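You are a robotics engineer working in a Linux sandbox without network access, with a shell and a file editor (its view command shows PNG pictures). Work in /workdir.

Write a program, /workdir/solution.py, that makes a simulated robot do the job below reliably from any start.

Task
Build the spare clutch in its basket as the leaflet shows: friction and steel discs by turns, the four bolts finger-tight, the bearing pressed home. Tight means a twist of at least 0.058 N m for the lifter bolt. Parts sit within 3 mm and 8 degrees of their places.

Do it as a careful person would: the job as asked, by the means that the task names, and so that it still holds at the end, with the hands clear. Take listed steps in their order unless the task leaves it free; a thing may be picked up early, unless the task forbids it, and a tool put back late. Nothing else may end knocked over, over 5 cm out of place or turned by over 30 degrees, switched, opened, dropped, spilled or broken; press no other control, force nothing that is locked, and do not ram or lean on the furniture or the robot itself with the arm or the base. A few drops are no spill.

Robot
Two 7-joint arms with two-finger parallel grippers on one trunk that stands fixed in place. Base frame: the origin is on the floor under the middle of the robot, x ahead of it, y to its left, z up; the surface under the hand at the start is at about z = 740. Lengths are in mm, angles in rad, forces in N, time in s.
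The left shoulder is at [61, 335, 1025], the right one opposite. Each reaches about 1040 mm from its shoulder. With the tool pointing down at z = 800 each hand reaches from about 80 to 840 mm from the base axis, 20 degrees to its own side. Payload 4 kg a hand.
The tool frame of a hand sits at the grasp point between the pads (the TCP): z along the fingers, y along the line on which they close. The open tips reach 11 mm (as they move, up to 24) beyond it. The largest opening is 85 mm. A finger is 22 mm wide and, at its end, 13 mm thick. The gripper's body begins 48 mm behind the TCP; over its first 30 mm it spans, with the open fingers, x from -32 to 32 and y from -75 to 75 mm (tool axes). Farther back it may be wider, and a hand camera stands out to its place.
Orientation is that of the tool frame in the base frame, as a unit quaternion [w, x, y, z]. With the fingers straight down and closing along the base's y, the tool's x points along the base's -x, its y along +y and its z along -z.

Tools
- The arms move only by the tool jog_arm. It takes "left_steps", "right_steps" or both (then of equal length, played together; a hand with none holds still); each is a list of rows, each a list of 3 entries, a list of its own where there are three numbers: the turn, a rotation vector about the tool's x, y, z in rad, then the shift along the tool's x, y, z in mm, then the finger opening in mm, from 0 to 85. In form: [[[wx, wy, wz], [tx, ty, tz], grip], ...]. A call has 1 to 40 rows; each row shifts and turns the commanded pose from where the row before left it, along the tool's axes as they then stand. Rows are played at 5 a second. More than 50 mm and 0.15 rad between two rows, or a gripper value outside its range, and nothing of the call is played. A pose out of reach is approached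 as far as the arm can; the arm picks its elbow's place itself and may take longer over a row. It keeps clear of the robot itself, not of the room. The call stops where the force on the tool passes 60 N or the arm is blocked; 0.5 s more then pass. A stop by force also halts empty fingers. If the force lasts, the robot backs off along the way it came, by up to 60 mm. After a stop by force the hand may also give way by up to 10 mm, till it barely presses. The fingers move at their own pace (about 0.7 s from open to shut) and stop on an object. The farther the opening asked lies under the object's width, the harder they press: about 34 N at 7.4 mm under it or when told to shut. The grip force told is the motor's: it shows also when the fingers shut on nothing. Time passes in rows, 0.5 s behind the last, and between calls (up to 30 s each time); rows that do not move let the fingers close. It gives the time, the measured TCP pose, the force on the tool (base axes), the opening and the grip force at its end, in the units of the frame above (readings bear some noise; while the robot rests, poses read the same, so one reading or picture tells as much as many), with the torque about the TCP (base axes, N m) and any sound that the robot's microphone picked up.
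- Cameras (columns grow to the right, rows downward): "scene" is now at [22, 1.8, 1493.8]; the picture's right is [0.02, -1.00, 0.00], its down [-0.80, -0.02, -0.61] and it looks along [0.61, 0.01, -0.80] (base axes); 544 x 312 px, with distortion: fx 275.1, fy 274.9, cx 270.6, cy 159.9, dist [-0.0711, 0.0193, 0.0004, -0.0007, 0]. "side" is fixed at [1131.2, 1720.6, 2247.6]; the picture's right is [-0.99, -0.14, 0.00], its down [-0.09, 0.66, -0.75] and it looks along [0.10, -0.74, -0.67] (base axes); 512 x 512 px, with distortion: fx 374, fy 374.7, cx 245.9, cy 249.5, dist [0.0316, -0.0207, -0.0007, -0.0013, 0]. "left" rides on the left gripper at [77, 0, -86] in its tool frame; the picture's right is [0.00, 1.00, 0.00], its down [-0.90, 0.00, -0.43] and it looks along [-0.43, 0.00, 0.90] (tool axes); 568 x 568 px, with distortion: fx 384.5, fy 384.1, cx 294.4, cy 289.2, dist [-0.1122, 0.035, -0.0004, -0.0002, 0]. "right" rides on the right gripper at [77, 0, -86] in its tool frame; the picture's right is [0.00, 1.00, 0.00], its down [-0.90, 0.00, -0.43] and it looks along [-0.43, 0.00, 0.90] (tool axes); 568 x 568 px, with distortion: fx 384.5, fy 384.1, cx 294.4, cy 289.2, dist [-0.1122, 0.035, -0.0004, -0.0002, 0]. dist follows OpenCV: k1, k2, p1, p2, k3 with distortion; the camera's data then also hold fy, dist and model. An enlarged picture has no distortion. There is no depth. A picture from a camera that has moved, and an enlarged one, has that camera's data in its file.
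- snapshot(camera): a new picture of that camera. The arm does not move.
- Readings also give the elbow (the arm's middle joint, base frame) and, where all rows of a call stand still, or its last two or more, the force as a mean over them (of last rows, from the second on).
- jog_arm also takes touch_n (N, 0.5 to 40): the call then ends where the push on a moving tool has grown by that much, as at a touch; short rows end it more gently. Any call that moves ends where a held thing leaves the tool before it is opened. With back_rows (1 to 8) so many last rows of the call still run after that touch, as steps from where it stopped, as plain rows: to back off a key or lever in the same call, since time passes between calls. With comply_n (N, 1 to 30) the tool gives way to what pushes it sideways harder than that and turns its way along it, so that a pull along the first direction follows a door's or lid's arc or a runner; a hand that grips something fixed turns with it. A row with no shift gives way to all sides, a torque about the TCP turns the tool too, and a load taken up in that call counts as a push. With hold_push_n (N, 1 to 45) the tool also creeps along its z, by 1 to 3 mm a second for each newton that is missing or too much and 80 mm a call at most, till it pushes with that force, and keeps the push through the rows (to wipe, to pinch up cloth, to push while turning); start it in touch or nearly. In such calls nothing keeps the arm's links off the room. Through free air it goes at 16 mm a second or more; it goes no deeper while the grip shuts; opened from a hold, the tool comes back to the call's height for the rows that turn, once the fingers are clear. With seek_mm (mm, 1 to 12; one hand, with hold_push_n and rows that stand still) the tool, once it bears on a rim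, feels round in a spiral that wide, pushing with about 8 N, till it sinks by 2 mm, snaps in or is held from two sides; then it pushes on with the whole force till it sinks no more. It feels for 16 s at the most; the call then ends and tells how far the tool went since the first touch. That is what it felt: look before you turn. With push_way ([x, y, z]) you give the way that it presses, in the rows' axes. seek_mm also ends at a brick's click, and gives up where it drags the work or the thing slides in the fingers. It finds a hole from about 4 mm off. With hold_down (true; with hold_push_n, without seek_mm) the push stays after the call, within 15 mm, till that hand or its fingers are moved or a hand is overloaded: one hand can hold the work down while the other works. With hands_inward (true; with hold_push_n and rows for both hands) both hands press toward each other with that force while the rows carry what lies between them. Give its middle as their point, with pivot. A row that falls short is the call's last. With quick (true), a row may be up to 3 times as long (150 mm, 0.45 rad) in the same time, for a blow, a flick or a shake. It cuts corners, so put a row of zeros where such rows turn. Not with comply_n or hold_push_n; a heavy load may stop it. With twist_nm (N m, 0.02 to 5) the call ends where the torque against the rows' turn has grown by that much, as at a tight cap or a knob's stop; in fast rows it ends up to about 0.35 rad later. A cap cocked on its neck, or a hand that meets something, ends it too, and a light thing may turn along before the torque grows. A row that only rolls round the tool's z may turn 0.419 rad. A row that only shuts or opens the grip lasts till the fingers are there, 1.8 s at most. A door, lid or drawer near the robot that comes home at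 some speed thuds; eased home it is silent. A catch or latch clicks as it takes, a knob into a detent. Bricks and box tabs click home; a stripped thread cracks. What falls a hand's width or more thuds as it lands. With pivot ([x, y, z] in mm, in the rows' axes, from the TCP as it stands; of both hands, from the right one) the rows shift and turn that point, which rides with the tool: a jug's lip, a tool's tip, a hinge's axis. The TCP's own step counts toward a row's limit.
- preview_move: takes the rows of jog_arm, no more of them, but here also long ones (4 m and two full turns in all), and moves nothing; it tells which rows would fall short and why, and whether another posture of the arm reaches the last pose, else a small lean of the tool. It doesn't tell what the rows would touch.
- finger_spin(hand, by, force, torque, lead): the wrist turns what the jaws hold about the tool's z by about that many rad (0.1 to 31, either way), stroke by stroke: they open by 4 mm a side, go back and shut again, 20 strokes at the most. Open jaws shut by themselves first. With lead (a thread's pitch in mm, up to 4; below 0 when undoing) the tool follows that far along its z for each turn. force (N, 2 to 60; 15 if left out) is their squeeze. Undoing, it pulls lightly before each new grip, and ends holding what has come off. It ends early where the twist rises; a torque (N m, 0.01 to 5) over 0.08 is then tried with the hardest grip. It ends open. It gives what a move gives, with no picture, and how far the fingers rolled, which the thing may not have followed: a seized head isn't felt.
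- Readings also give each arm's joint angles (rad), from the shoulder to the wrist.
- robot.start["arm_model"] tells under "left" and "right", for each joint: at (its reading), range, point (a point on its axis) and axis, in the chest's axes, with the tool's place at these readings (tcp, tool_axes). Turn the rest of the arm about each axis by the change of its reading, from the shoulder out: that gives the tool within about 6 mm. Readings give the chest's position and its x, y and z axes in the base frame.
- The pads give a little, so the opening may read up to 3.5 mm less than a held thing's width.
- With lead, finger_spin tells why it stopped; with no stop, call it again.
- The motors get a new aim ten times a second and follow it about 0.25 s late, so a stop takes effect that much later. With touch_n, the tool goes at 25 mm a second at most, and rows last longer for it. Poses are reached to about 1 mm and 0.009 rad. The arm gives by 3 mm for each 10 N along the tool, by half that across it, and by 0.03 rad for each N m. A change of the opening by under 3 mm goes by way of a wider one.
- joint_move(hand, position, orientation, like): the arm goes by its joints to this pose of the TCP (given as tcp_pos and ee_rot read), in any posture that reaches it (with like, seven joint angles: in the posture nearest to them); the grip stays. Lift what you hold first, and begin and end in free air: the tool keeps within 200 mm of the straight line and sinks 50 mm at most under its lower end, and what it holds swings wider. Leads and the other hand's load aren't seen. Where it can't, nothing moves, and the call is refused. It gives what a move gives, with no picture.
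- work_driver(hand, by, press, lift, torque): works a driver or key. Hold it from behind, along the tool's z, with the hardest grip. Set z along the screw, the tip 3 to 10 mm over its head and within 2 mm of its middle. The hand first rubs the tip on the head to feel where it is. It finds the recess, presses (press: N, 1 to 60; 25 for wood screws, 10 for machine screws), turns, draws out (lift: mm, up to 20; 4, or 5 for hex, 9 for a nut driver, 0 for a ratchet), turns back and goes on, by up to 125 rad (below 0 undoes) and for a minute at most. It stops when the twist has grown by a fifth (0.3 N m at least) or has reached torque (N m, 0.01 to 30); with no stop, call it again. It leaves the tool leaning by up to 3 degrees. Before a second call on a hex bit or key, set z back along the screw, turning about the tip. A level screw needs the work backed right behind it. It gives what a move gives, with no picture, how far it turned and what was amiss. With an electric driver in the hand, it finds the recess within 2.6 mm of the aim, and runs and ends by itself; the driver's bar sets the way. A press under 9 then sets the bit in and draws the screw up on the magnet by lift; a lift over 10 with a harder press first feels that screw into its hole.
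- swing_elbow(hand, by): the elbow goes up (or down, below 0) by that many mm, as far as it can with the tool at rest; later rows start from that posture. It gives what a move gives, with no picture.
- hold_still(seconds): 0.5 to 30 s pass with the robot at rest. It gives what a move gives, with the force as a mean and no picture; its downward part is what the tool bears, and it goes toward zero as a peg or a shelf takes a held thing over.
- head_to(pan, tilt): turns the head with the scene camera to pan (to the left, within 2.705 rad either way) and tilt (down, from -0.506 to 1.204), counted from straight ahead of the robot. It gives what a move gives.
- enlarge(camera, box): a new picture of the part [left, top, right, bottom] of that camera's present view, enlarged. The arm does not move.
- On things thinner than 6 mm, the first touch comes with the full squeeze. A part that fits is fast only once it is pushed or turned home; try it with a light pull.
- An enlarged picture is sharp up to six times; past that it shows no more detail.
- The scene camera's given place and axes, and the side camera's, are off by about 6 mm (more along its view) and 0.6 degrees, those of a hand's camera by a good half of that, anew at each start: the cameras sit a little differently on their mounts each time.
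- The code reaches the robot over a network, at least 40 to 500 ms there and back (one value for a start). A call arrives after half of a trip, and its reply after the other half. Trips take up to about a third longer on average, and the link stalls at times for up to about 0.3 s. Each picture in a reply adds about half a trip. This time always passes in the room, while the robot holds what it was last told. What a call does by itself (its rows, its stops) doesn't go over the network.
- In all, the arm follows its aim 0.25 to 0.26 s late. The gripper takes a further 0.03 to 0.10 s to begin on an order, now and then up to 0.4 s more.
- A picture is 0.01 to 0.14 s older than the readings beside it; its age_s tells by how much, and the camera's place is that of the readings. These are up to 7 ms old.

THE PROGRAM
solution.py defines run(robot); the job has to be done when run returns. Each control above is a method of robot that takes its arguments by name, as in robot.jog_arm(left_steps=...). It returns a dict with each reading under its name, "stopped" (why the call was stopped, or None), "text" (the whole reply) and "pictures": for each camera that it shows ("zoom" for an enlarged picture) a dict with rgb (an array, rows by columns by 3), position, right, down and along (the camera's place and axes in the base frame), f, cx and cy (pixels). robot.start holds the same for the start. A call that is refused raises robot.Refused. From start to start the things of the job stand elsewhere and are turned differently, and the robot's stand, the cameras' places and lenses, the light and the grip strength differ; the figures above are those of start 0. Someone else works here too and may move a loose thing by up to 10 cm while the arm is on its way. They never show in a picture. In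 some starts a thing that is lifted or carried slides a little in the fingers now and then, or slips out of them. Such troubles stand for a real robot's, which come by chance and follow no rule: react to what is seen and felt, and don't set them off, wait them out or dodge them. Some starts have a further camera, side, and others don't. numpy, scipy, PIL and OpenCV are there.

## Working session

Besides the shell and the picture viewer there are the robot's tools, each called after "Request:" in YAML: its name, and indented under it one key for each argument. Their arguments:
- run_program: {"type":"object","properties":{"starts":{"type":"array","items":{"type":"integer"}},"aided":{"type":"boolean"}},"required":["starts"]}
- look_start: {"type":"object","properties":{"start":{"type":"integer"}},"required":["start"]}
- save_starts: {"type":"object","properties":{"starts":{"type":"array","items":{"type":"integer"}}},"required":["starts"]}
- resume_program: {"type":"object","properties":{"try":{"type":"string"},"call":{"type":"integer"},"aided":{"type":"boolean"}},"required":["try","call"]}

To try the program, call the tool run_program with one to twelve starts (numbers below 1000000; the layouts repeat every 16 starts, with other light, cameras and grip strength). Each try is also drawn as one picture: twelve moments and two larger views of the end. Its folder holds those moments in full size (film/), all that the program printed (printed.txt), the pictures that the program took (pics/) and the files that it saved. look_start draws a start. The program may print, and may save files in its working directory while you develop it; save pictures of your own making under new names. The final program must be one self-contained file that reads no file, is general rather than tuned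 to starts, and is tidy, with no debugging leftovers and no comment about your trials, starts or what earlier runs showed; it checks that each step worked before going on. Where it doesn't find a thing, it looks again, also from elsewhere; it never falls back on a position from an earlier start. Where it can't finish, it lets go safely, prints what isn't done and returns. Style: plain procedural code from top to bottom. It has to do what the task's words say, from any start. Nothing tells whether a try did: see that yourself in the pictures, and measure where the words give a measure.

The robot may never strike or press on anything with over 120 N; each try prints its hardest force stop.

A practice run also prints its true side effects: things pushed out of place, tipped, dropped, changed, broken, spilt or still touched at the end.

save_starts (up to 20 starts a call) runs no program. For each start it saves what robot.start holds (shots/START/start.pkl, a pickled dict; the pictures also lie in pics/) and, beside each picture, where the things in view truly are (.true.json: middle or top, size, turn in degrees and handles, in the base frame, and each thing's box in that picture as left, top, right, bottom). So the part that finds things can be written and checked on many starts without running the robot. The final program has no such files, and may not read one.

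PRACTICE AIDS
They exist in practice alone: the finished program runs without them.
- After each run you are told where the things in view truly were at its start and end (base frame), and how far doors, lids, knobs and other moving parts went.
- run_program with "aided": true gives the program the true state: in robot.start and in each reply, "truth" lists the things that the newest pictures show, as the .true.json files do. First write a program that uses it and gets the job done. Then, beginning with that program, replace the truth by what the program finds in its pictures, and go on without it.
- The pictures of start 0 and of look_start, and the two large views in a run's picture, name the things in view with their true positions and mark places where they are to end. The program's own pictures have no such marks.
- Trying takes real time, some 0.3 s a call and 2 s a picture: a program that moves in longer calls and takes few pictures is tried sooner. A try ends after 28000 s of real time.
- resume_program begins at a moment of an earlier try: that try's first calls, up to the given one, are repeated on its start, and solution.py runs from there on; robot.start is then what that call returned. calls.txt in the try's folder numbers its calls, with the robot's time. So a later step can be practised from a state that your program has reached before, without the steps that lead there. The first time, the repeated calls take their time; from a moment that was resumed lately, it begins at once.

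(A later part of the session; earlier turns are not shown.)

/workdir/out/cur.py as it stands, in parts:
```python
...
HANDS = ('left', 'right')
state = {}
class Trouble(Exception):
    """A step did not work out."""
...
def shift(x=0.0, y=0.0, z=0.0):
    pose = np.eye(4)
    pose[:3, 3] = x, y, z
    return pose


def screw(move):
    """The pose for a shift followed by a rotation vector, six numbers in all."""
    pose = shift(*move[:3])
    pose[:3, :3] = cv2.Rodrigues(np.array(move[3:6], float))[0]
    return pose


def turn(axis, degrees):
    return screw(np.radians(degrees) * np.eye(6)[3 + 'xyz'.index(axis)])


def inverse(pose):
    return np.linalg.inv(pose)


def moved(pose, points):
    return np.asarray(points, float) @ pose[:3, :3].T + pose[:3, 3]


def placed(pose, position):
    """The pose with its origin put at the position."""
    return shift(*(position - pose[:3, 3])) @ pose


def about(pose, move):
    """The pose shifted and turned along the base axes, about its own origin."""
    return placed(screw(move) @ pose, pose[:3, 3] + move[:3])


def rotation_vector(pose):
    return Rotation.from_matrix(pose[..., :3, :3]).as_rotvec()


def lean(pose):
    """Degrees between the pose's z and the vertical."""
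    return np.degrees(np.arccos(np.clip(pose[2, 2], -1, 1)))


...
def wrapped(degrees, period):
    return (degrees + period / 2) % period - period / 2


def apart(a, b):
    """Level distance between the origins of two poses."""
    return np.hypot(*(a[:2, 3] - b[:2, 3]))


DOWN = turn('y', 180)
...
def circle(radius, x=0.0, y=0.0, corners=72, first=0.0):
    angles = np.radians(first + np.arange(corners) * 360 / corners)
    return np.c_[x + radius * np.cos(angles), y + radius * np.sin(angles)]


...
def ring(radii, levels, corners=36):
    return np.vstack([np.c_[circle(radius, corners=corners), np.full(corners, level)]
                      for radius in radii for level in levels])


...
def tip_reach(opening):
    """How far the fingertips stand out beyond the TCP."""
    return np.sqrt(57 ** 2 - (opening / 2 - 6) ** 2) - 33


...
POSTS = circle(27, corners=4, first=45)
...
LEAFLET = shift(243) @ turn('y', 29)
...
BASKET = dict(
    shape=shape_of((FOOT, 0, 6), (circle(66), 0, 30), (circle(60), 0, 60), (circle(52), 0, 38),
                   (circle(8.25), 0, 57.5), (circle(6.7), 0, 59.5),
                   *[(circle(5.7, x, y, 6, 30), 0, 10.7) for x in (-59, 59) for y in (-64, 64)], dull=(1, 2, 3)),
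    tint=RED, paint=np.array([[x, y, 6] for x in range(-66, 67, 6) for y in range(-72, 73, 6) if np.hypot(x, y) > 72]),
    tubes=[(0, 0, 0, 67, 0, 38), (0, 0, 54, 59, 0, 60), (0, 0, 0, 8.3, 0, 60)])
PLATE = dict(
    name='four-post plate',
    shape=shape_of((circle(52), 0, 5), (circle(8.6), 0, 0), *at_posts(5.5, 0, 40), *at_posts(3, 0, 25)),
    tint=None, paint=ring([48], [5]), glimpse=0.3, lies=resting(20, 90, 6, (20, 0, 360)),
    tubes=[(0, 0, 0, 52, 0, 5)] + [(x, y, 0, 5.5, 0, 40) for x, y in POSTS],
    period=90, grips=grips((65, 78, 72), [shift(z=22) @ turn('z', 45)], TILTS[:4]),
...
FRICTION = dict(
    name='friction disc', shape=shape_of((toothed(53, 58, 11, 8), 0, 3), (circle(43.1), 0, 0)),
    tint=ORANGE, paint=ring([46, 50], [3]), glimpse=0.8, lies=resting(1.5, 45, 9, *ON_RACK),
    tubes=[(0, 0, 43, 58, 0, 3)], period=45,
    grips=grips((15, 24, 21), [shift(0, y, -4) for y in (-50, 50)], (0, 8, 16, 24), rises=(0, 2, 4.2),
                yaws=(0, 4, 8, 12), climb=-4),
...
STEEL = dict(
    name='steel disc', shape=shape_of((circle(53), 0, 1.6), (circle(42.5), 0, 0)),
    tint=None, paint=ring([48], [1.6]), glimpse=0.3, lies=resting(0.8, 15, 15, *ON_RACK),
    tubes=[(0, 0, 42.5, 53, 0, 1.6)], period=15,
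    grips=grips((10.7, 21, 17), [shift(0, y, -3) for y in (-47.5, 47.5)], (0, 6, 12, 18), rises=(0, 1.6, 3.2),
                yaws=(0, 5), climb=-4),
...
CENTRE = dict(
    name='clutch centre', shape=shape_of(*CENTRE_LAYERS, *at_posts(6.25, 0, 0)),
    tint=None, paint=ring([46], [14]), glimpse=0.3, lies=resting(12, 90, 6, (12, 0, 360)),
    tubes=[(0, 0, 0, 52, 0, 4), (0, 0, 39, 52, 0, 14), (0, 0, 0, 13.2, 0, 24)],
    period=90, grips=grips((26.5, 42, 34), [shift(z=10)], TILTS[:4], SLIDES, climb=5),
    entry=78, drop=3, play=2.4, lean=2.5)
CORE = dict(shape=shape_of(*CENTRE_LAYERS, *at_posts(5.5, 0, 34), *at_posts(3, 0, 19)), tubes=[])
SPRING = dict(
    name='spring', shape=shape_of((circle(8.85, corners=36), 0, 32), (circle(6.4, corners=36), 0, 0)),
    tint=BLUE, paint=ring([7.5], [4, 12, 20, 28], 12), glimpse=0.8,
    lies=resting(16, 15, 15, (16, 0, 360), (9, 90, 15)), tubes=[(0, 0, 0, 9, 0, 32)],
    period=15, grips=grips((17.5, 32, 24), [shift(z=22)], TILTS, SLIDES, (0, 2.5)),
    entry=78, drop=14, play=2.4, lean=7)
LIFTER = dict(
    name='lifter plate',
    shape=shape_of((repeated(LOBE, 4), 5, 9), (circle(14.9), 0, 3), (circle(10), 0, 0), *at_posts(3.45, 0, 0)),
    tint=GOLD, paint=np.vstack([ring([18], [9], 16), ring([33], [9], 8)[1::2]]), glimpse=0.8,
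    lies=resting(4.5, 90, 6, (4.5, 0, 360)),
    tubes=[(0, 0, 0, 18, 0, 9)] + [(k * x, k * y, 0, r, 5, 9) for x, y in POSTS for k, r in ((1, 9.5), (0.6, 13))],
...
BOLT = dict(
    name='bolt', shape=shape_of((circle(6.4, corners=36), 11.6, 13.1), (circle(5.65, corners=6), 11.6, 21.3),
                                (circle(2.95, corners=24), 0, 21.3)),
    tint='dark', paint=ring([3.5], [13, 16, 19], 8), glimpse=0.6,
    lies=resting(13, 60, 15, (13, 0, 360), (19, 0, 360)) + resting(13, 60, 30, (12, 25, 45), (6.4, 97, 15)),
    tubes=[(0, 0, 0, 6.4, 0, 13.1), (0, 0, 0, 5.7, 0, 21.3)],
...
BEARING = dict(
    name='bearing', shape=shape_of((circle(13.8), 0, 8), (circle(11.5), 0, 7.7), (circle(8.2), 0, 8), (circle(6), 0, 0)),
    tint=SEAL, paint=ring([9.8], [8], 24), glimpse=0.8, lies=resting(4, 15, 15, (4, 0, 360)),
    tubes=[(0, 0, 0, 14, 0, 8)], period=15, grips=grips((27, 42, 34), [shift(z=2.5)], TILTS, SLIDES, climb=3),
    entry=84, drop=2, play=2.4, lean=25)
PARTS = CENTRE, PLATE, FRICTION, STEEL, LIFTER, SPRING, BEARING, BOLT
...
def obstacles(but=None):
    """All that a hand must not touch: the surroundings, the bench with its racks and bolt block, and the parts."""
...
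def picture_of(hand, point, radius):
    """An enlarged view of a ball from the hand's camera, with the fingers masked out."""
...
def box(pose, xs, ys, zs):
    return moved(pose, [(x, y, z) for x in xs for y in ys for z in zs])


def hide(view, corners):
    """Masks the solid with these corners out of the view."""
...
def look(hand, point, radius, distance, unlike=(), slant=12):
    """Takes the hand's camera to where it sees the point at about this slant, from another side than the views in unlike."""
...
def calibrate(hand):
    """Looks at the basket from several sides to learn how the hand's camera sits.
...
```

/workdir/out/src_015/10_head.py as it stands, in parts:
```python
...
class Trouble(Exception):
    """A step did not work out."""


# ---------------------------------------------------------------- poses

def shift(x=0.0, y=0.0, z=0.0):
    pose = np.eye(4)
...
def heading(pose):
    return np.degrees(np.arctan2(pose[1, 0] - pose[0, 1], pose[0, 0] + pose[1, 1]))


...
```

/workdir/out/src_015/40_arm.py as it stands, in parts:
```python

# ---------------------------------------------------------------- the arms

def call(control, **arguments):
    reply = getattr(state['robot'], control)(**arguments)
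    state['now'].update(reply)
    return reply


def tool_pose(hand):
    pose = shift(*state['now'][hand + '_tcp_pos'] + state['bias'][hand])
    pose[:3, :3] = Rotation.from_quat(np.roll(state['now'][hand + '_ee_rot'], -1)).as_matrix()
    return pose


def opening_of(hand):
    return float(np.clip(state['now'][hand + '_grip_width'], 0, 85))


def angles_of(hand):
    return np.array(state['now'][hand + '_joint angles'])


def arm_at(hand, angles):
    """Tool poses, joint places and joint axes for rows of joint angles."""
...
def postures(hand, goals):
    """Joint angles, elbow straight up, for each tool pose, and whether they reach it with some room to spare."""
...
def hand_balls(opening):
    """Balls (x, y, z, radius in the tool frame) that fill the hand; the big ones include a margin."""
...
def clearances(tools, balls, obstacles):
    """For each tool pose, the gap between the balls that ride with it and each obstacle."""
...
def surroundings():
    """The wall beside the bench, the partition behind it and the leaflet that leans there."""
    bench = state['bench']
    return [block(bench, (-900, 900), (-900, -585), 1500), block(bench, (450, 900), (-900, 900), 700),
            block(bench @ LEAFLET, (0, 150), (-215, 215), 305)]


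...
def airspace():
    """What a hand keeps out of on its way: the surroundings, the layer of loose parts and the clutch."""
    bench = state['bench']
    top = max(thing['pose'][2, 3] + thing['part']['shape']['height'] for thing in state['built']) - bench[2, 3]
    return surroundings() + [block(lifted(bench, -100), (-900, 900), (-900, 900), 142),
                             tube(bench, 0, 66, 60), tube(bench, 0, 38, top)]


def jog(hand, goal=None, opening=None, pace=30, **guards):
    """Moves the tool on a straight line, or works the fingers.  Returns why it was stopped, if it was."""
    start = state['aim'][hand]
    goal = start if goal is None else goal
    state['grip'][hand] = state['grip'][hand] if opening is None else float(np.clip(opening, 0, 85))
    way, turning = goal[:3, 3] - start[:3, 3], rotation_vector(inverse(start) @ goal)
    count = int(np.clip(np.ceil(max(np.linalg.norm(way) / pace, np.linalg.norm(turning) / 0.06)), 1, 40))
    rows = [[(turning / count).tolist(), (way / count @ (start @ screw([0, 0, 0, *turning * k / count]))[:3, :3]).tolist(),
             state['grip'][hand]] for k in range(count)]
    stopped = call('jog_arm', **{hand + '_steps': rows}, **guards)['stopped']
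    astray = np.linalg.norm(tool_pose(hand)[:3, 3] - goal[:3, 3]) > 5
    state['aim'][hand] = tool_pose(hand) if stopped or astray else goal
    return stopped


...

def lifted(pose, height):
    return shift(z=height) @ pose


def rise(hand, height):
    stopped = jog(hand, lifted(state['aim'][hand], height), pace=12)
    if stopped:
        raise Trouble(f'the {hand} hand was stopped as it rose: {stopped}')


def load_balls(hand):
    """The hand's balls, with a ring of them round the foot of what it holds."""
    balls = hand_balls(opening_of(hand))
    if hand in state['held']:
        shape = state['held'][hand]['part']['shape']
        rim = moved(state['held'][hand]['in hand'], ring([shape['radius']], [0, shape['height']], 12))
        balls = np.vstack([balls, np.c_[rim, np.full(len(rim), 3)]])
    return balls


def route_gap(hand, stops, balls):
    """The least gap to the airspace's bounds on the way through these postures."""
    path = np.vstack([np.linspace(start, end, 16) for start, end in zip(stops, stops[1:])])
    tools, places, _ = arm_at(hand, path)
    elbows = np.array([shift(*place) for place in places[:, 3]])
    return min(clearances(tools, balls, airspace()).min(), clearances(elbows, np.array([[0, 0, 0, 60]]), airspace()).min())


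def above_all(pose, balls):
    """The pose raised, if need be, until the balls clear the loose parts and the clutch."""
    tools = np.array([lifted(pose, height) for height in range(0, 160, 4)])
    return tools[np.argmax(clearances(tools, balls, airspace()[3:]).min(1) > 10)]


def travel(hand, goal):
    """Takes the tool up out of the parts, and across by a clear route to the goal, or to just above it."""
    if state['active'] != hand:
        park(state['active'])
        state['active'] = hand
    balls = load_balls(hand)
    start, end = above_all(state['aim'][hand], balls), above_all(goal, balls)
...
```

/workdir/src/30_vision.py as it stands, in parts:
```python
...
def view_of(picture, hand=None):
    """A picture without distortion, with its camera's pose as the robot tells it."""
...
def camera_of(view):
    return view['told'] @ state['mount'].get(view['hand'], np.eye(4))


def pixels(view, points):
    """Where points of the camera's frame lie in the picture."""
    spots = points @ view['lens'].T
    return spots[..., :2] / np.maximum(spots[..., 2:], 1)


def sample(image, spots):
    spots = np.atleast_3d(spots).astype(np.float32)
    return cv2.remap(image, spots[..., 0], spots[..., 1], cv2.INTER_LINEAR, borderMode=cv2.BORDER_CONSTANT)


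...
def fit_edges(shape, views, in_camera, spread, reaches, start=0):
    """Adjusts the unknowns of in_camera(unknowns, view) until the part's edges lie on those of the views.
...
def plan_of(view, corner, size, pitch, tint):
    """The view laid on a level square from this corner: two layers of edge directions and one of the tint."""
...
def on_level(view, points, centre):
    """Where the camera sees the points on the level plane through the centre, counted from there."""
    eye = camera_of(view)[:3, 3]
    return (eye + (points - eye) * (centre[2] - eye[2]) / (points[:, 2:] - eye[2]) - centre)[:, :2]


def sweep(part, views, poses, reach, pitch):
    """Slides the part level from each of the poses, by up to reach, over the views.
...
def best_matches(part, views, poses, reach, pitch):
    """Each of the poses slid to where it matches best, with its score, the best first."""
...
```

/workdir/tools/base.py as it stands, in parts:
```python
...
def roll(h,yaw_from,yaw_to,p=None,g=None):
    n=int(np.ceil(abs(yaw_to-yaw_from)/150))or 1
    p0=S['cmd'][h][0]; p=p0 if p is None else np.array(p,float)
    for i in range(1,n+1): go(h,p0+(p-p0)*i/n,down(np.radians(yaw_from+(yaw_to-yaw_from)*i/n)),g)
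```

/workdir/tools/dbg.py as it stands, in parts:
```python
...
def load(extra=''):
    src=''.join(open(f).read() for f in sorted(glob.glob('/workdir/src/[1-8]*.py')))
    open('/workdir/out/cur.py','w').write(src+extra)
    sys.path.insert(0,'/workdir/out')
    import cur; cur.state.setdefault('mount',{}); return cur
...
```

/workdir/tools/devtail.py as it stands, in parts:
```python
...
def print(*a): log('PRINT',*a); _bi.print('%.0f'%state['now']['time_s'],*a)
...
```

```bash
cd /workdir; python - <<'EOF'
p='/workdir/src/40_arm.py'; s=open(p).read()
head=s[:s.index('def jog(')]
new='''def lifted(pose, height):
    return shift(z=height) @ pose


def jog(hand, goal=None, opening=None, pace=30, **guards):
    """Moves the tool on a straight line, by pace in a row, or works the fingers.  Returns why it was stopped, if so."""
    start = state['aim'][hand]
    goal = start if goal is None else goal
    if opening is not None:
        state['grip'][hand] = float(opening)
    way, turning = goal[:3, 3] - start[:3, 3], rotation_vector(inverse(start) @ goal)
    count = int(np.clip(np.ceil(max(np.linalg.norm(way) / pace, np.linalg.norm(turning) / 0.06)), 1, 40))
    frames = [(start @ screw([0, 0, 0, *turning * k / count]))[:3, :3] for k in range(count)]
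    rows = [[(turning / count).tolist(), (way / count @ frame).tolist(), state['grip'][hand]] for frame in frames]
    stopped = call('jog_arm', **{hand + '_steps': rows}, **guards)['stopped']
    astray = np.linalg.norm(tool_pose(hand)[:3, 3] - goal[:3, 3]) > 5
    state['aim'][hand] = tool_pose(hand) if stopped or astray else goal
    return stopped


def bear_down(hand, force, rows, **options):
    """Lets the tool creep straight down until it pushes with this force, for so many rows."""
    still = [[0, 0, 0], [0, 0, 0], state['grip'][hand]]
    call('jog_arm', **{hand + '_steps': [still] * rows}, hold_push_n=force,
         push_way=(-tool_pose(hand)[2, :3]).tolist(), **options)
    state['aim'][hand] = tool_pose(hand)


def swing(hand, goal, angles):
    """Moves the tool to the goal by the joints, which end near these angles.  Tells whether the arm knew a way."""
    quaternion = np.roll(Rotation.from_matrix(goal[:3, :3]).as_quat(), 1)
    try:
        stopped = call('joint_move', hand=hand, position=(goal[:3, 3] - state['bias'][hand]).tolist(),
                       orientation=quaternion.tolist(), like=angles.tolist())['stopped']
    except state['robot'].Refused:
        return False
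    state['aim'][hand] = tool_pose(hand) if stopped else goal
    if stopped:
        raise Trouble(f'the {hand} arm was stopped on its way ({stopped})')
    return True


def settle(hand, goal):
    """Brings the tool through free air to a goal near by."""
    if not swing(hand, goal, angles_of(hand)):
        jog(hand, goal, pace=4, touch_n=8)


def rise(hand, height):
    stopped = jog(hand, lifted(state['aim'][hand], height), pace=10)
    if stopped:
        raise Trouble(f'the {hand} hand was stopped as it rose ({stopped})')


def load_balls(hand):
    """The hand's balls, with rings of them round what it holds."""
    balls = hand_balls(opening_of(hand))
    if hand in state['held']:
        rim = moved(state['held'][hand]['in hand'], hull_of(state['held'][hand]['part']))
        balls = np.vstack([balls, np.c_[rim, np.full(len(rim), 3)]])
    return balls


def hull_of(part, margin=0):
    return ring([part['shape']['radius'] + margin], [0, part['shape']['height']], 12)


def route_gap(hand, stops, balls):
    """The least gap to the airspace's bounds on the way through these postures."""
    path = np.vstack([np.linspace(start, end, 16) for start, end in zip(stops, stops[1:])])
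    tools, places, _ = arm_at(hand, path)
    elbows = np.array([shift(*place) for place in places[:, 3]])
    return min(clearances(tools, balls, airspace()).min(),
               clearances(elbows, np.array([[0, 0, 0, 60]]), airspace()).min())


def above_all(pose, balls):
    """The pose raised, if need be, until the balls clear the loose parts and the clutch."""
    tools = np.array([lifted(pose, height) for height in range(0, 160, 4)])
    return tools[np.argmax(clearances(tools, balls, airspace()[len(surroundings()):]).min(1) > 10)]


def travel(hand, goal):
    """Takes the tool up out of the parts, and across by a clear route to the goal, or to just above it."""
    if state['active'] != hand:
        park(state['active'])
        state['active'] = hand
    balls = load_balls(hand)
    start, end = above_all(state['aim'][hand], balls), above_all(goal, balls)
    if not np.allclose(start, state['aim'][hand]):
        rise(hand, start[2, 3] - state['aim'][hand][2, 3])
    middle = placed(start, (start[:3, 3] + end[:3, 3]) / 2), placed(end, (start[:3, 3] + end[:3, 3]) / 2)
    poses = [end] + [shift(*away) @ pose for pose in (start, *middle, end) for away in DETOURS]
    lengths = np.r_[0, np.tile(np.linalg.norm(DETOURS, axis=1), 4)]
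    angles, reached = postures(hand, poses)
    if not reached[0]:
        raise Trouble(f'the {hand} arm does not reach')
    vias = np.flatnonzero(reached)[1:]
    routes = [[0]] + [[via, 0] for via in vias]
    routes += [[one, other, 0] for one in vias for other in vias if one <= len(poses) // 2 < other]
    wanted = min(5, clearances(np.array([start, end]), balls, airspace()).min() - 2)
    for route in sorted(routes, key=lambda route: lengths[route].sum() + 30 * len(route)):
        if route_gap(hand, [angles_of(hand), *angles[route]], balls) > wanted:
            if all(swing(hand, poses[stop], angles[stop]) for stop in route):
                return
    raise Trouble(f'there is no clear way for the {hand} arm')


def park(hand):
    """Takes the hand back beside its own shoulder, well above the bench."""
    side = 1 if hand == 'left' else -1
    state['active'] = hand
    spots = [shift(330, 20 + side * y, state['bench'][2, 3] + 230) @ turn('z', yaw) @ DOWN
             for y in (350, 320) for yaw in range(0, 360, 30)]
    travel(hand, spots[np.argmin(efforts(hand, spots, load_balls(hand), airspace()))])


def efforts(hand, goals, balls, around, headroom=0):
    """What each tool pose costs in joint travel, stretch and nearness to what is around; inf where it cannot be had.

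    With headroom, the arm has to reach that far above the pose as well.
    """
    goals = np.array(goals)
    gaps = clearances(goals, balls, around)
    free, costs = gaps.min(1) > -1.2, np.full(len(goals), np.inf)
    if free.any():
        angles, reached = postures(hand, goals[free])
        if headroom and reached.any():
            reached &= postures(hand, lifted(goals[free], headroom))[1]
        cost = 3 * np.abs(angles - angles_of(hand)).max(1) + 20 * np.maximum(0.7 - angles[:, 3], 0)
        nearness = 2 * np.maximum(2 - gaps[free], 0) ** 2 + 0.5 * np.maximum(5 - gaps[free], 0)
        costs[free] = np.where(reached, cost + nearness.sum(1), np.inf)
    return costs
'''
head=head.replace('''# ---------------------------------------------------------------- the arms
''','''# ---------------------------------------------------------------- the arms

DETOURS = (0, 0, 25), (0, 0, 60), (-70, 0, 30), (-70, 70, 60), (-70, -70, 60), (-150, 0, 60), (-130, 100, 110)

''')
open(p,'w').write(head+new)
EOF
cat > src/55_find.py <<'EOF'


# ---------------------------------------------------------------- finding parts

FREE = 5, 5, 4, 0.12, 0.12, 0.2
UPRIGHT = 5, 5, 0.5, 0.003, 0.003, 0.2
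REGIONS = {'left': ((-125, 245), (-40, 470)), 'right': ((-125, 400), (-560, -40))}


def middle_of(part, pose):
    return moved(pose, [0, 0, part['shape']['height'] / 2])


def refine(part, pose, views, spread, first=2.5):
    """The pose adjusted, within about this spread, to the edges in the views, and how well they bear it out.

    The last view decides where the part is: one taken from another posture of the arm may be a little off.
    """
    pivot = shift(z=part['shape']['height'] / 2)

    def adjusted(move):
        return about(pose @ pivot, move[:6]) @ inverse(pivot)

    def in_camera(move, view):
        return shift(*move[6:] * (view is not views[-1])) @ inverse(camera_of(view)) @ adjusted(move)

    spread = np.r_[spread, [0.4, 0.4][:2 * len(views) - 2]]
    move, support = fit_edges(part['shape'], views, in_camera, spread, np.geomspace(first, 0.35, 7))
    return adjusted(move), support.min()


def likeness(part, pose, view):
    """How much of the part's tint shows where it should."""
    if part['tint'] is None:
        return 1.0
    middle, margin = middle_of(part, pose), int(part['shape']['radius']) + 35
    plan = plan_of(view, middle - [margin, margin, 0], 2 * margin + 1, 1, part['tint'])
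    return sample(plan, on_level(view, moved(pose, part['paint']), middle)[None] + margin)[..., 2].mean()


def best_turn(part, pose, views, spread, count=5):
    """The best fit from this pose and from some turns of it about the part's axis."""
    count = count if part['period'] > 15 else 1
    turns = [turn('z', wrapped(k * part['period'] / count, part['period'])) for k in range(count)]
    return max((refine(part, pose @ yaw, views, spread) for yaw in turns), key=lambda fit: fit[1])


def closer(part, views, spot, reach, tries):
    """The pose in which the part lies within reach of this spot, and how well the views bear it out."""
    def fitted(pose, count=1):
        pose, support = best_turn(part, pose, views, UPRIGHT if lean(pose) < 1 else FREE, count)
        return pose, support - 0.05 * (lean(pose) > 1)

    pitch = np.clip(part['shape']['radius'] / 30, 0.6, 1.5)
    poses = [pose for _, pose in best_matches(part, views, [spot @ lie for lie in part['lies']], reach, pitch)]
    level = {round(pose[2, 3]): pose for pose in poses[::-1] if lean(pose) < 1}
    slanted = [pose for pose in poses[:2 * tries] if lean(pose) > 1]
    best = max(map(fitted, [*level.values(), *slanted]), key=lambda fit: fit[1])
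    return fitted(best[0], 5) if tries > 1 else best


def crowded(thing, others):
    """Whether the thing is off the table, or where the basket or one of the others is."""
    middle = middle_of(thing['part'], thing['pose'])
    x, y, _ = moved(inverse(state['bench']), middle)
    if not (-130 < x < 445 and -565 < y < 480) or np.hypot(x, y) < 70 or np.hypot(abs(x) - 59, abs(y) - 64) < 9:
        return True
    return any(np.hypot(*(middle - middle_of(other['part'], other['pose']))[:2]) < other['part']['tubes'][0][3] + 4
               for other in others)


def notice(view, point, reach):
    """Brings the list of loose things up to date with what the view shows within reach of the point."""
    hide(view, box(state['bench'] @ LEAFLET, (0, 5), (-215, 215), (0, 305)))
    table, rest = shift(*point[:2], state['bench'][2, 3]), dict(view, clear=view['clear'].copy())
    things = []
    for part in PARTS:
        for spot in glimpses(part, rest, table, reach):
            if not crowded(dict(part=part, pose=spot), things):
                pose, support = closer(part, [rest], spot, 14, 1)
                merit = support + 0.3 * likeness(part, pose, rest)
                thing = dict(part=part, pose=pose, view=view, level=table[2, 3], merit=merit)
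                if support > 0.5 and merit > (0.72 if part['tint'] else 0.85) and not crowded(thing, things):
                    things.append(thing)
        for thing in state['things']:
            if thing['part'] is part and not crowded(thing, things) and not in_sight(thing, view, point, reach):
                things.append(thing)
        for thing in things:
            if thing['part'] is part and not part['tubes'][0][2]:
                hide(rest, moved(thing['pose'], ring([part['tubes'][0][3] + 1], [0, part['tubes'][0][5]], 12)))
    state['things'] = things


def glimpses(part, view, table, reach):
    """Spots on the table where the view shows something like the part, the likeliest first."""
    pitch = np.clip(part['shape']['radius'] / 12, 1.5, 2.5)
    few = part['lies'][::len(part['lies']) // 6 + 1]
    scores, offsets = sweep(part, [view], [table @ lie for lie in few], reach, pitch)
    scores, across = scores.max(0), 2 * int(part['shape']['radius'] / pitch) + 1
    peaks = (scores == cv2.dilate(scores, np.ones((across, across)))) & (scores > part['glimpse'])
    best = np.argwhere(peaks)[np.argsort(-scores[peaks])][:8]
    return [shift(offsets[column], offsets[row]) @ table for row, column in best]


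def in_sight(thing, view, point, reach):
    rim = moved(inverse(camera_of(view)) @ thing['pose'], hull_of(thing['part'], 4))
    clear = sample(view['clear'], pixels(view, rim)[None])
    return clear.min() > 0.99 and np.abs(thing['pose'][:2, 3] - point[:2]).max() < reach - 15


def hand_for(point):
    """The hand on the point's side of the basket; near the middle, the one that is at work."""
    side = moved(inverse(state['bench']), point)[1]
    return state['active'] if abs(side) < 100 else HANDS[int(side < 0)]


def survey(point, distance, slant=12):
    """Looks at the table round the point and notes what lies there.  Returns the view, if one could be had."""
    try:
        view = look(hand_for(point), point, 0.41 * distance, distance, slant=slant)
    except Trouble as trouble:
        return print(f'A place was not seen: {trouble}.')
    notice(view, point, distance / 2)
    return view


def tiles(hand, pitch):
    """Points about this far apart all over the hand's side of the table, but for what is behind the leaflet."""
    xs, ys = (np.linspace(low, high, 2 * round((high - low) / pitch) + 1)[1::2] for low, high in REGIONS[hand])
    return [moved(state['bench'], [x, y, 10]) for y in ys for x in xs if x < 245 or y < -150]


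def find(part, tried):
    """A loose part of this kind, seen just now; the places in tried have led to nothing before.

    Looks where one was seen last, then round that place, then all over the table, more closely each time.
    """
    def failures(thing):
        return sum(apart(thing['pose'], pose) < 10 for pose in tried)

    def known():
        things = [thing for thing in state['things'] if thing['part'] is part and failures(thing) < 3]
        return sorted(things, key=lambda thing: (failures(thing),
                                                 apart(thing['pose'], state['bench']) - 500 * thing['merit']))

    hands = sorted(HANDS, key=lambda hand: hand != state['home'].get(part['name'], state['active']))
    searches = [(distance, slant, tiles(hand, pitch))
                for distance, slant, pitch in ((380, 12, 230), (290, 28, 170), (230, 20, 130)) for hand in hands]
    last = state['last']
    for _ in range(80):
        if known():
            thing = known()[0]
            forget(thing)
            last = middle_of(part, thing['pose'])
            view = survey(last, 215 + 3 * part['shape']['radius'])
            if not any(thing['view'] is view for thing in known()):
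                searches.insert(0, (380, 20, [last]))
        elif searches:
            distance, slant, points = searches[0]
            view = survey(points.pop(np.argmin(np.linalg.norm(np.array(points) - last, axis=1))), distance, slant)
            searches = searches[not points:]
        else:
            break
        seen = [thing for thing in known() if thing['view'] is view]
        if seen:
            return min(seen, key=lambda thing: (failures(thing), np.linalg.norm(thing['pose'][:3, 3] - last)))
    raise Trouble(f'no {part["name"]} is to be seen')


def forget(thing):
    state['things'] = [other for other in state['things'] if other is not thing]
EOF
sed -i "s/    hands = sorted(HANDS, key=lambda hand: hand != state\['home'\].get(part\['name'\], state\['active'\]))/    hands = sorted(HANDS, key=lambda hand: hand != state['active'])/" src/55_find.py; grep -n "hands = " src/55_find.py
```

```text
146:    hands = sorted(HANDS, key=lambda hand: hand != state['active'])
```

```bash
cd /workdir; python - <<'EOF'
p='/workdir/src/55_find.py'; s=open(p).read()
s=s.replace("""        return print(f'A place was not seen: {trouble}.')
""","""        print(f'A place was not seen: {trouble}.')
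        return None
""")
open(p,'w').write(s)
EOF
cat > src/60_grasp.py <<'EOF'


# ---------------------------------------------------------------- taking and setting

ASIDES = np.vstack([[0, 0], [0, 0], circle(0.9, corners=4), circle(1.7, corners=4, first=45)])


def turns_of(part):
    return np.array([turn('z', yaw) for yaw in range(0, 360, part['period'])])


def choose_grip(thing, seat=None, grips=None):
    """The hand, the grip and the tool's pose on the part that suit both the thing as it lies and its seat."""
    part, around, least, choice = thing['part'], obstacles(but=thing), np.inf, None
    first = hand_for(thing['pose'][:3, 3])
    for hand in sorted(HANDS, key=lambda hand: hand != first):
        for grip in sorted(grips or part['grips'], key=lambda grip: grip['cost']):
            cost = grip['cost'] + 30 * (hand != first)
            if cost > least:
                break
            holds = turns_of(part) @ grip['tool']
            balls = np.vstack([hand_balls(grip['opening']), hand_balls(grip['width'])])
            taking = efforts(hand, thing['pose'] @ holds, balls, around, 55)
            if seat is not None and cost + taking.min() < least:
                cost += efforts(hand, lifted(seat, part['drop']) @ holds, hand_balls(grip['release']), around, 55).min()
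            if cost + taking.min() < least:
                least, choice = cost + taking.min(), (hand, grip, holds[taking.argmin()])
    if not choice:
        raise OutOfReach(f'no hand can get at the {part["name"]}')
    return choice


def open_to(hand, opening):
    if state['grip'][hand] != opening:
        jog(hand, opening=opening)


def hover(hand, thing, grip, hold, frame=0):
    """Brings the open hand over the thing and takes a picture of it, at least frame in radius."""
    travel(hand, lifted(thing['pose'] @ hold, 45))
    open_to(hand, grip['opening'])
    return picture_of(hand, middle_of(thing['part'], thing['pose']), max(thing['part']['shape']['radius'] + 14, frame))


def size_up(thing, seat=None, grips=None):
    """Hovers over the thing and measures it until the hand stands ready for the grip that suits it best."""
    part = thing['part']
    hand, grip, hold = choose_grip(thing, seat, grips)
    for _ in range(3):
        views, planned = [thing['view'], hover(hand, thing, grip, hold)], thing['pose'] @ hold
        pose, support = closer(part, views, shift(*middle_of(part, thing['pose'])[:2], thing['level']), 8, 3)
        free_pose, free_support = refine(part, thing['pose'], views, FREE)
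        if free_support > support + 0.08:
            pose, support = free_pose, free_support
        if support < 0.45:
            raise Trouble(f'the {part["name"]} is not where it was')
        thing['pose'], hovering = pose, hand
        hand, grip, hold = choose_grip(thing, seat, grips)
        change = inverse(planned) @ pose @ hold
        if hand == hovering and np.linalg.norm(change[:3, 3]) < 25 and np.linalg.norm(rotation_vector(change)) < 0.7:
            open_to(hand, grip['opening'])
            return hand, grip, hold
    raise Trouble(f'the {part["name"]} looks different each time')


def close_in(hand, goal):
    """Lowers the fingers straight down to the goal, feeling their way."""
    settle(hand, placed(goal, np.r_[goal[:2, 3], max(state['aim'][hand][2, 3], goal[2, 3] + 15)]))
    if jog(hand, lifted(goal, 5), pace=4.5, touch_n=6):
        raise Trouble('the fingers have met something')
    if jog(hand, goal, pace=1.5, touch_n=4):
        rise(hand, 0.4)
    elif apart(tool_pose(hand), goal) > 0.7:
        settle(hand, goal)


def pick(thing, seat):
    """Takes hold of the thing so that it can be set in the seat.  Returns the hand that holds it."""
    hand, grip, hold = size_up(thing, seat)
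    close_in(hand, thing['pose'] @ hold)
    state['release'] = grip['opening']
    jog(hand, opening=0)
    if abs(opening_of(hand) - grip['width']) > 3:
        raise Trouble(f'the fingers hold {opening_of(hand):.0f} mm instead of {grip["width"]:.0f} mm')
    x, _, z = (inverse(tool_pose(hand)) @ thing['pose'] @ hold)[:3, 3]
    forget(thing)
    state['held'][hand] = {'part': thing['part'], 'grip': grip, 'in hand': shift(x, 0, z) @ inverse(hold),
                           'from': tool_pose(hand)}
    return hand


def draw_near(thing):
    """Takes a thing that no proper grip reaches between the fingers anyhow, and slides it toward the robot."""
    part = thing['part']
    widest = max(grip['opening'] for grip in part['grips'])
    hand, grip, hold = size_up(thing, grips=[dict(grip, tool=turn('z', yaw) @ grip['tool']) for grip in part['grips']
                                             if grip['opening'] == widest for yaw in range(0, part['period'], 15)])
    tool, rim = thing['pose'] @ hold, moved(inverse(hold) @ shift(z=4), hull_of(part))
    balls = np.vstack([hand_balls(widest), np.c_[rim, np.full(len(rim), 3)]])
    ways = [way for length in (120, 80, 45) for way in circle(length, corners=18) if way[0] < -0.4 * length]
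    for way in sorted(ways, key=lambda way: way[0]):
        tools = np.array([shift(*share * way, 2) @ tool for share in np.linspace(0.2, 1, 12)])
        if clearances(tools, balls, obstacles(but=thing)).min() > -1:
            close_in(hand, tool)
            state['release'] = widest
            jog(hand, opening=0)
            jog(hand, shift(*way, 2) @ state['aim'][hand], pace=4, touch_n=10)
            thing['pose'] = shift(*(tool_pose(hand) - tool)[:2, 3]) @ thing['pose']
            let_go(hand, widest)
            return
    raise Trouble(f'there is no room to draw the {part["name"]} nearer')


def check_hold(hand, view):
    """Finds how the held part sits between the fingers by now."""
    held = state['held'][hand]
    pads = shift(z=tip_reach(opening_of(hand)) - 3)

    def in_hand(move):
        return pads @ screw(move) @ inverse(pads) @ held['in hand']

    def in_camera(move, view):
        return inverse(camera_of(view)) @ view['tool'] @ in_hand(move)

    def fitted(spread, start=0, doubt=0.0):
        reaches = np.geomspace(2.5, 0.35, 7)
        move, support = fit_edges(held['part']['shape'], [view], in_camera, np.array(spread), reaches, start)
        return move, support[0] - doubt

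    fits = [fitted((0.8, 0.7, 1.5, 0.02, 0.03, 0.03))]
    if fits[0][1] < 0.58:
        fits += [fitted((3, 0.7, 5, 0.07, 0.2, 0.1), np.array([x, 0, z, 0, tilt, 0]), 0.08)
                 for x in (-4, 0, 4) for z in (-3, 1, 5) for tilt in (-0.2, 0, 0.2)]
    move, support = max(fits, key=lambda fit: fit[1])
    if support < 0.33 or opening_of(hand) < held['grip']['width'] - 4:
        raise Trouble(f'the {held["part"]["name"]} has slipped')
    held['in hand'] = in_hand(move)


def upright(pose, level):
    return shift(*pose[:2, 3], level) @ turn('z', heading(pose))


def follow(base, view):
    """Measures again where the base lies and how it is turned; all that is on the shaft goes with it."""
    if base['part'] is not BASKET:
        pose, support = refine(base['part'], base['pose'], [view], (0.7, 0.7, 0.3, 0.002, 0.002, 0.06), 2)
        if support > 0.3:
            move_clutch(upright(pose, base['pose'][2, 3]) @ inverse(base['pose']))


def move_clutch(change):
    for thing in state['built'][1:]:
        thing['pose'] = change @ thing['pose']


def line_up(hand, base, offset):
    """Brings the held part over its seat and measures both.  Returns the tool's pose that would seat it."""
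    held = state['held'][hand]
    part, radius = held['part'], held['part']['shape']['radius']
    goal = base['pose'] @ offset @ inverse(held['in hand'])
    for _ in range(3):
        travel(hand, goal)
        middle = middle_of(part, tool_pose(hand) @ held['in hand'])
        view = picture_of(hand, middle - [0, 0, 8 * (radius < 20)], max(radius + 18, 52))
        check_hold(hand, view)
        if radius < 40:
            hide(view, moved(view['tool'] @ held['in hand'], hull_of(part, 1)))
            follow(base, view)
        planned, goal = goal, base['pose'] @ offset @ inverse(held['in hand'])
        if np.abs(goal - planned)[:3, 3].max() < 5 and np.linalg.norm(rotation_vector(inverse(planned) @ goal)) < 0.1:
            return goal
    raise Trouble(f'the {part["name"]} does not keep still in the fingers')


def set_down(hand, base, offset):
    """Lowers the held part into its seat, which lies at this offset from the base, and lets go of it there."""
    held = state['held'][hand]
    part, balls = held['part'], hand_balls(held['grip']['release'])
    offsets = offset @ turns_of(part)
    tools = lifted(base['pose'] @ offsets, part['drop']) @ inverse(held['in hand'])
    offset = offsets[efforts(hand, tools, balls, obstacles(), 55).argmin()]
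    entry = part['entry'] - (inverse(state['bench']) @ base['pose'] @ offset)[2, 3]
    for attempt, aside in enumerate(ASIDES):
        goal = shift(*aside) @ line_up(hand, base, offset)
        heights = np.arange(0, part['drop'] + 0.1, 0.25)
        free = clearances(np.array([lifted(goal, height) for height in heights]), balls, obstacles()).min(1) > 0.7
        early = max(heights[free.argmax()] if free.any() else part['drop'], min(entry - 6, part['drop'] - 14))
        settle(hand, lifted(goal, max(entry, early) + 5))
        touched = jog(hand, lifted(goal, early if early else -2.5), pace=1.5, touch_n=5)
        if touched and tool_pose(hand)[2, 3] - goal[2, 3] > part['drop'] + 2 and attempt % 2 == 0:
            bear_down(hand, 8, 3, seek_mm=3)
        proud = tool_pose(hand)[2, 3] - goal[2, 3]
        if proud < part['drop'] + 2:
            if touched and early:
                rise(hand, max(early - proud, 0.8))
            let_go(hand, held['grip']['release'])
            return
    raise Trouble(f'the {part["name"]} does not go into its seat')


def let_go(hand, opening):
    state['held'].pop(hand, None)
    jog(hand, opening=opening)


def recover():
    """After trouble: puts back what the hand at work still holds, and leaves its fingers open."""
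    hand = state['active']
    held = state['held'].get(hand)
    if held:
        call('hold_still', seconds=1)
    try:
        if held and opening_of(hand) > held['grip']['width'] - 4:
            rise(hand, held['part']['shape']['radius'])
            travel(hand, lifted(held['from'], held['part']['shape']['radius'] + 30))
            jog(hand, held['from'], pace=3, touch_n=5)
    except Trouble as trouble:
        print(f'The {held["part"]["name"]} was not put back: {trouble}.')
    state['last'] = np.r_[tool_pose(hand)[:2, 3], state['bench'][2, 3] + 10]
    if state['grip'][hand] == 0:
        let_go(hand, state['release'])
EOF
cat > src/70_job.py <<'EOF'


# ---------------------------------------------------------------- the job

SEATED = 1.5, 1.5, 2, 0.04, 0.04, 0.06
DISCS = (FRICTION, 43), (STEEL, 46), (FRICTION, 47.6), (STEEL, 50.5), (FRICTION, 52)
STEPS = ('basket found', 'four-post plate set', 'discs stacked', 'clutch centre set', 'springs set',
         'lifter plate set', 'bolts set', 'bolts tight', 'bearing pressed home')


def in_seat(part, pose, seat):
    error = inverse(seat) @ pose
    turned = abs(wrapped(heading(error), part['period'])) if part['period'] in (45, 90) else 0
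    return apart(pose, seat) < part['play'] and -3 < error[2, 3] < 2.5 and lean(error) < part['lean'] and turned < 5


def shows(part, pose, view):
    """Whether the colour there speaks for the part; a steel disc has to cover the friction disc under it."""
    if part is STEEL:
        return likeness(FRICTION, pose, view) < 0.4
    return part is BOLT or likeness(part, pose, view) > 0.3


def inspect(part, base, offset):
    """The part as it lies on the clutch, by one view or, if that leaves doubt, by two; None if it is not there."""
    views, radius = [], part['shape']['radius']
    for slant in (25, 18):
        point = middle_of(part, base['pose'] @ offset)
        views.append(look(state['active'], point, max(radius + 20, 56), 175 + radius / 2, views, slant))
        follow(base, views[-1])
        seat = base['pose'] @ offset
        fits = [best_turn(part, seat, views, SEATED, 5 if part is BOLT else 1)]
        if len(views) > 1:
            for view in views:
                for thing in state['built']:
                    if thing['part'] is part and radius < 20:
                        hide(view, moved(thing['pose'], hull_of(part)))
            entry = state['bench'][2, 3] + part['entry'] - seat[2, 3]
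            fits += [best_turn(part, lifted(seat, height), views, FREE, 3) for height in np.arange(2, entry + 3, 4)]
            fits += [closer(part, views, upright(seat, seat[2, 3]), 25 if radius > 20 else 50, 3)]
        for pose, support in sorted(fits, key=lambda fit: -fit[1] - 0.05 * in_seat(part, fit[0], seat)):
            if support > 0.42 and shows(part, pose, views[-1]) and (in_seat(part, pose, seat) or len(views) > 1):
                return dict(part=part, pose=pose, view=views[-1], level=seat[2, 3])
    return None


def install(part, base, offset):
    """Fetches a part and sets it at this offset from the base, again and again until it sits there."""
    tried, thing = [], None
    for _ in range(10):
        taken, thing = thing is not None, thing or find(part, tried)
        tried.append(thing['pose'])
        try:
            try:
                hand = pick(thing, base['pose'] @ offset)
            except OutOfReach:
                if taken:
                    raise
                draw_near(thing)
            else:
                taken = True
                set_down(hand, base, offset)
                state['last'] = state['bench'][:3, 3]
        except Trouble as trouble:
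            print(f'Trying again: {trouble}.')
            recover()
        thing = inspect(part, base, offset) if taken else None
        if thing and in_seat(part, thing['pose'], base['pose'] @ offset):
            thing['pose'] = upright(thing['pose'], thing['level'])
            state['built'].append(thing)
            return thing
        if taken and not thing:
            survey(state['last'], 380)
    raise Trouble(f'the {part["name"]} could not be put in')


def tighten(bolt, lifter):
    """Spins a bolt that stands in its hole down with the fingers until the twist tells that it is tight."""
    hole = min((shift(x, y, -2.7) for x, y in POSTS), key=lambda hole: apart(bolt['pose'], lifter['pose'] @ hole))

    def measure(view, spread):
        follow(lifter, view)
        home = lifter['pose'] @ hole
        start = placed(bolt['pose'], np.r_[home[:2, 3], bolt['pose'][2, 3]])
        pose, support = best_turn(BOLT, start, [view], spread)
        proud = pose[2, 3] - home[2, 3]
        bolt['pose'] = shift(*home[:2, 3], home[2, 3] + np.clip(proud, 0, 7)) @ turn('z', heading(pose))
        return proud if support > 0.35 else np.inf

    for _ in range(4):
        try:
            hand, grip, hold = choose_grip(bolt, grips=BOLT['grips'][:1])
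            measure(hover(hand, bolt, grip, hold, 55), (1, 1, 0.5, 0.04, 0.04, 0.2))
            hand, grip, hold = choose_grip(bolt, grips=BOLT['grips'][:1])
            travel(hand, lifted(bolt['pose'] @ hold, 30))
            close_in(hand, bolt['pose'] @ hold)
        except Trouble as trouble:
            print(f'Trying again: {trouble}.')
            continue
        rolled, tight = 0, False
        while not tight and rolled < 45:
            reply = call('finger_spin', hand=hand, by=min(31, 46 - rolled), lead=1.0, torque=0.1)
            rolled += max(float(reply['fingers rolled']), 3)
            tight = 'twist' in (reply['stopped'] or '')
        state['aim'][hand], state['grip'][hand] = tool_pose(hand), opening_of(hand)
        bolt['pose'] = upright(bolt['pose'], max(bolt['pose'][2, 3] - rolled / 6.3, (lifter['pose'] @ hole)[2, 3]))
        open_to(hand, 20)
        rise(hand, 50)
        proud = measure(picture_of(hand, middle_of(BOLT, bolt['pose']), 55), (0.4, 0.4, 2, 0.01, 0.01, 0.2))
        if tight and proud < 1.8:
            return
    raise Trouble('a bolt does not come tight')


def true_up(lifter):
    """Turns the clutch back to the leaflet's angle, if tightening has turned it on its shaft."""
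    for _ in range(3):
        if abs(wrapped(heading(inverse(state['bench']) @ lifter['pose']), 90)) < 3.5:
            return
        hand, grip, hold = choose_grip(lifter, grips=LIFTER['grips'][:1])
        follow(lifter, hover(hand, lifter, grip, hold))
        close_in(hand, lifter['pose'] @ hold)
        state['release'] = grip['release']
        jog(hand, opening=0)
        astray = wrapped(heading(inverse(state['bench']) @ lifter['pose']), 90)
        back = lifter['pose'] @ turn('z', -astray) @ inverse(lifter['pose'])
        jog(hand, back @ state['aim'][hand], twist_nm=1.0)
        move_clutch(back)
        let_go(hand, grip['release'])
        rise(hand, 50)
        follow(lifter, picture_of(hand, middle_of(LIFTER, lifter['pose']), 55))
    print('The clutch may stand a little turned on its shaft.')


def press_home(bearing, lifter):
    """Presses the bearing into the lifter plate with the shut fingertips until it sits on the pocket's floor."""
    press = dict(width=0, opening=0, cost=0, tool=shift(z=8) @ DOWN @ shift(z=-tip_reach(0)))
    for force in (30, 38, 45):
        bearing['pose'] = lifter['pose'] @ shift(z=3)
        hand, _, hold = choose_grip(bearing, grips=[press])
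        follow(lifter, hover(hand, bearing, press, hold, 55))
        close_in(hand, lifted(bearing['pose'] @ hold, 3))
        bear_down(hand, force, 10)
        proud = tool_pose(hand)[2, 3] - (bearing['pose'] @ hold)[2, 3]
        rise(hand, 30)
        open_to(hand, 50)
        thing = inspect(BEARING, lifter, shift(z=3))
        if proud < 1.2 and thing and in_seat(BEARING, thing['pose'], bearing['pose']):
            return
    raise Trouble('the bearing does not go home')


def begin(robot):
    start = robot.start
    chest = shift(*start['chest position'])
    chest[:3, :3] = Rotation.from_matrix(np.transpose(start['chest axes'])).as_matrix()
    state.update(robot=robot, now=dict(start), model=start['arm_model'], chest=chest, whole=start['pictures'],
                 mount={}, held={}, things=[], active='right', release=40, done=0,
                 bias={hand: np.zeros(3) for hand in HANDS})
    state['aim'] = {hand: tool_pose(hand) for hand in HANDS}
    state['grip'] = {hand: opening_of(hand) for hand in HANDS}


def assemble():
    basket = locate_basket()
    for hand in HANDS:
        calibrate(hand)
        for point in tiles(hand, 240):
            survey(point, 380)
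    state['done'] = 1
    plate = install(PLATE, basket, shift(z=38))
    state['done'] = 2
    for disc, level in DISCS:
        install(disc, basket, shift(z=level))
    state['done'] = 3
    follow(plate, look('right', middle_of(PLATE, plate['pose']), 60, 190))
    centre = install(CENTRE, plate, shift(z=6))
    core = dict(part=CORE, pose=centre['pose'])
    state['built'].append(core)
    state['done'] = 4
    for x, y in POSTS:
        install(SPRING, core, shift(x, y, 3.5))
    state['done'] = 5
    lifter = install(LIFTER, core, shift(z=30.7))
    state['done'] = 6
    bolts = [install(BOLT, lifter, shift(x, y, 1.7)) for x, y in POSTS]
    state['done'] = 7
    for number in (0, 2, 1, 3) * 2:
        tighten(bolts[number], lifter)
    true_up(lifter)
    state['done'] = 8
    press_home(install(BEARING, lifter, shift(z=5)), lifter)
    state['done'] = 9


def run(robot):
    begin(robot)
    try:
        assemble()
        print('The clutch is built.')
    except (Trouble, robot.Refused) as trouble:
        print(f'Stopped: {trouble}. Not done: {", ".join(STEPS[state["done"]:])}.')
    try:
        if 'bench' in state:
            recover()
            park(state['active'])
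    except (Trouble, robot.Refused) as trouble:
        print(f'The hand is not back at rest: {trouble}.')
EOF
python - <<'EOF'
p='/workdir/src/10_head.py'; s=open(p).read()
s=s.replace('''    """A step did not work out."""
''','''    """A step did not work out."""


class OutOfReach(Trouble):
    """No grip suits a part as it lies."""
''')
open(p,'w').write(s)
EOF
cat > out/t3.py <<'EOF'
import sys,pickle; sys.path.insert(0,'/workdir/tools'); import dbg, numpy as np
m=dbg.load()
for n in range(16):
    st=pickle.load(open('shots/%d/start.pkl'%n,'rb')); out=''
    for c,p in st['pictures'].items():
        v=m.view_of(p); M=[]
        for x in range(300,800,140):
            for y in range(-280,281,140):
                M.append(m.best_matches(m.BASKET,[v],[m.shift(x,y,740)@m.turn('z',yaw) for yaw in (-12,0,12)],75,3)[0])
        M.sort(key=lambda a:-a[0]); far=[a for a in M if m.apart(a[1],M[0][1])>150]
        out+=' | %s %.2f %s h%.0f 2nd %.2f'%(c[:2],M[0][0],M[0][1][:2,3].round(),m.heading(M[0][1]),far[0][0])
    print(n,out)
EOF
OMP_NUM_THREADS=1 python out/t3.py
```

```text
0  | sc 1.25 [541.  15.] h0 2nd 0.86 | ri 0.84 [535.  15.] h0 2nd 0.41 | le 1.38 [538.   9.] h0 2nd 0.41 | si 1.09 [547.  12.] h0 2nd 0.32
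1  | sc 1.27 [589.  83.] h0 2nd 0.83 | ri 0.45 [ 375. -286.] h0 2nd 0.44 | le 1.26 [586.  66.] h0 2nd 0.48 | si 1.07 [580.  57.] h0 2nd 0.45
2  | sc 1.22 [431.  74.] h0 2nd 0.77 | ri 0.44 [747. -71.] h0 2nd 0.40 | le 1.25 [440.  66.] h0 2nd 0.40 | si 1.08 [410.  89.] h0 2nd 0.78
3  | sc 1.17 [497.  27.] h0 2nd 0.70 | ri 0.77 [485.  15.] h0 2nd 0.43 | le 1.23 [482.  21.] h0 2nd 0.58 | si 1.04 [482.  30.] h0 2nd 0.38
4  | sc 1.28 [538.  27.] h0 2nd 0.90 | ri 0.64 [538.  12.] h0 2nd 0.34 | le 1.37 [535.  18.] h0 2nd 0.39 | si 1.07 [547.  18.] h0 2nd 0.36
5  | sc 1.19 [538.  71.] h0 2nd 0.76 | ri 0.36 [ 526. -262.] h0 2nd 0.29 | le 1.39 [538.  71.] h0 2nd 0.49 | si 1.07 [544.  74.] h0 2nd 0.46
6  | sc 1.21 [580. -30.] h0 2nd 0.88 | ri 0.94 [586. -27.] h0 2nd 0.39 | le 1.38 [592. -30.] h0 2nd 0.32 | si 1.14 [592. -36.] h0 2nd 0.92
7  | sc 1.09 [544.  21.] h0 2nd 0.77 | ri 0.35 [ 556. -304.] h0 2nd 0.30 | le 1.32 [544.  18.] h0 2nd 0.40 | si 0.91 [535.  21.] h0 2nd 0.44
8  | sc 1.11 [651.  74.] h0 2nd 0.90 | ri 0.49 [ 437. -352.] h0 2nd 0.43 | le 1.20 [634.  66.] h0 2nd 0.39 | si 1.16 [649.  66.] h0 2nd 0.37
9  | sc 1.25 [437.  71.] h0 2nd 0.80 | ri 0.56 [753.  -3.] h12 2nd 0.32 | le 1.35 [428.  77.] h0 2nd 0.53 | si 1.02 [422.  74.] h0 2nd 0.79
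10  | sc 1.32 [342.  71.] h0 2nd 0.50 | ri 0.51 [640. -71.] h0 2nd 0.22 | le 0.53 [643.  15.] h0 2nd 0.52 | si 1.03 [330.  89.] h0 2nd 0.35
11  | sc 1.18 [485.  83.] h0 2nd 0.64 | ri 0.34 [ 789. -107.] h0 2nd 0.24 | le 1.39 [482.  77.] h0 2nd 0.53 | si 1.02 [491.  69.] h0 2nd 0.34
12  | sc 1.26 [532. -24.] h0 2nd 0.83 | ri 0.32 [ 532. -349.] h0 2nd 0.27 | le 1.30 [541. -30.] h0 2nd 0.39 | si 1.05 [544. -30.] h0 2nd 0.39
13  | sc 1.19 [535.  77.] h0 2nd 0.81 | ri 0.32 [ 476. -256.] h0 2nd 0.27 | le 1.29 [538.  60.] h0 2nd 0.38 | si 0.87 [532.  77.] h0 2nd 0.32
14  | sc 1.05 [541.   9.] h0 2nd 0.84 | ri 0.33 [ 538. -307.] h0 2nd 0.28 | le 1.27 [538.  18.] h0 2nd 0.43 | si 1.09 [541.  12.] h0 2nd 0.31
15  | sc 1.17 [479.  65.] h0 2nd 0.67 | ri 0.50 [482.  74.] h0 2nd 0.44 | le 1.38 [479.  66.] h0 2nd 0.43 | si 1.02 [494.  51.] h0 2nd 0.30
```

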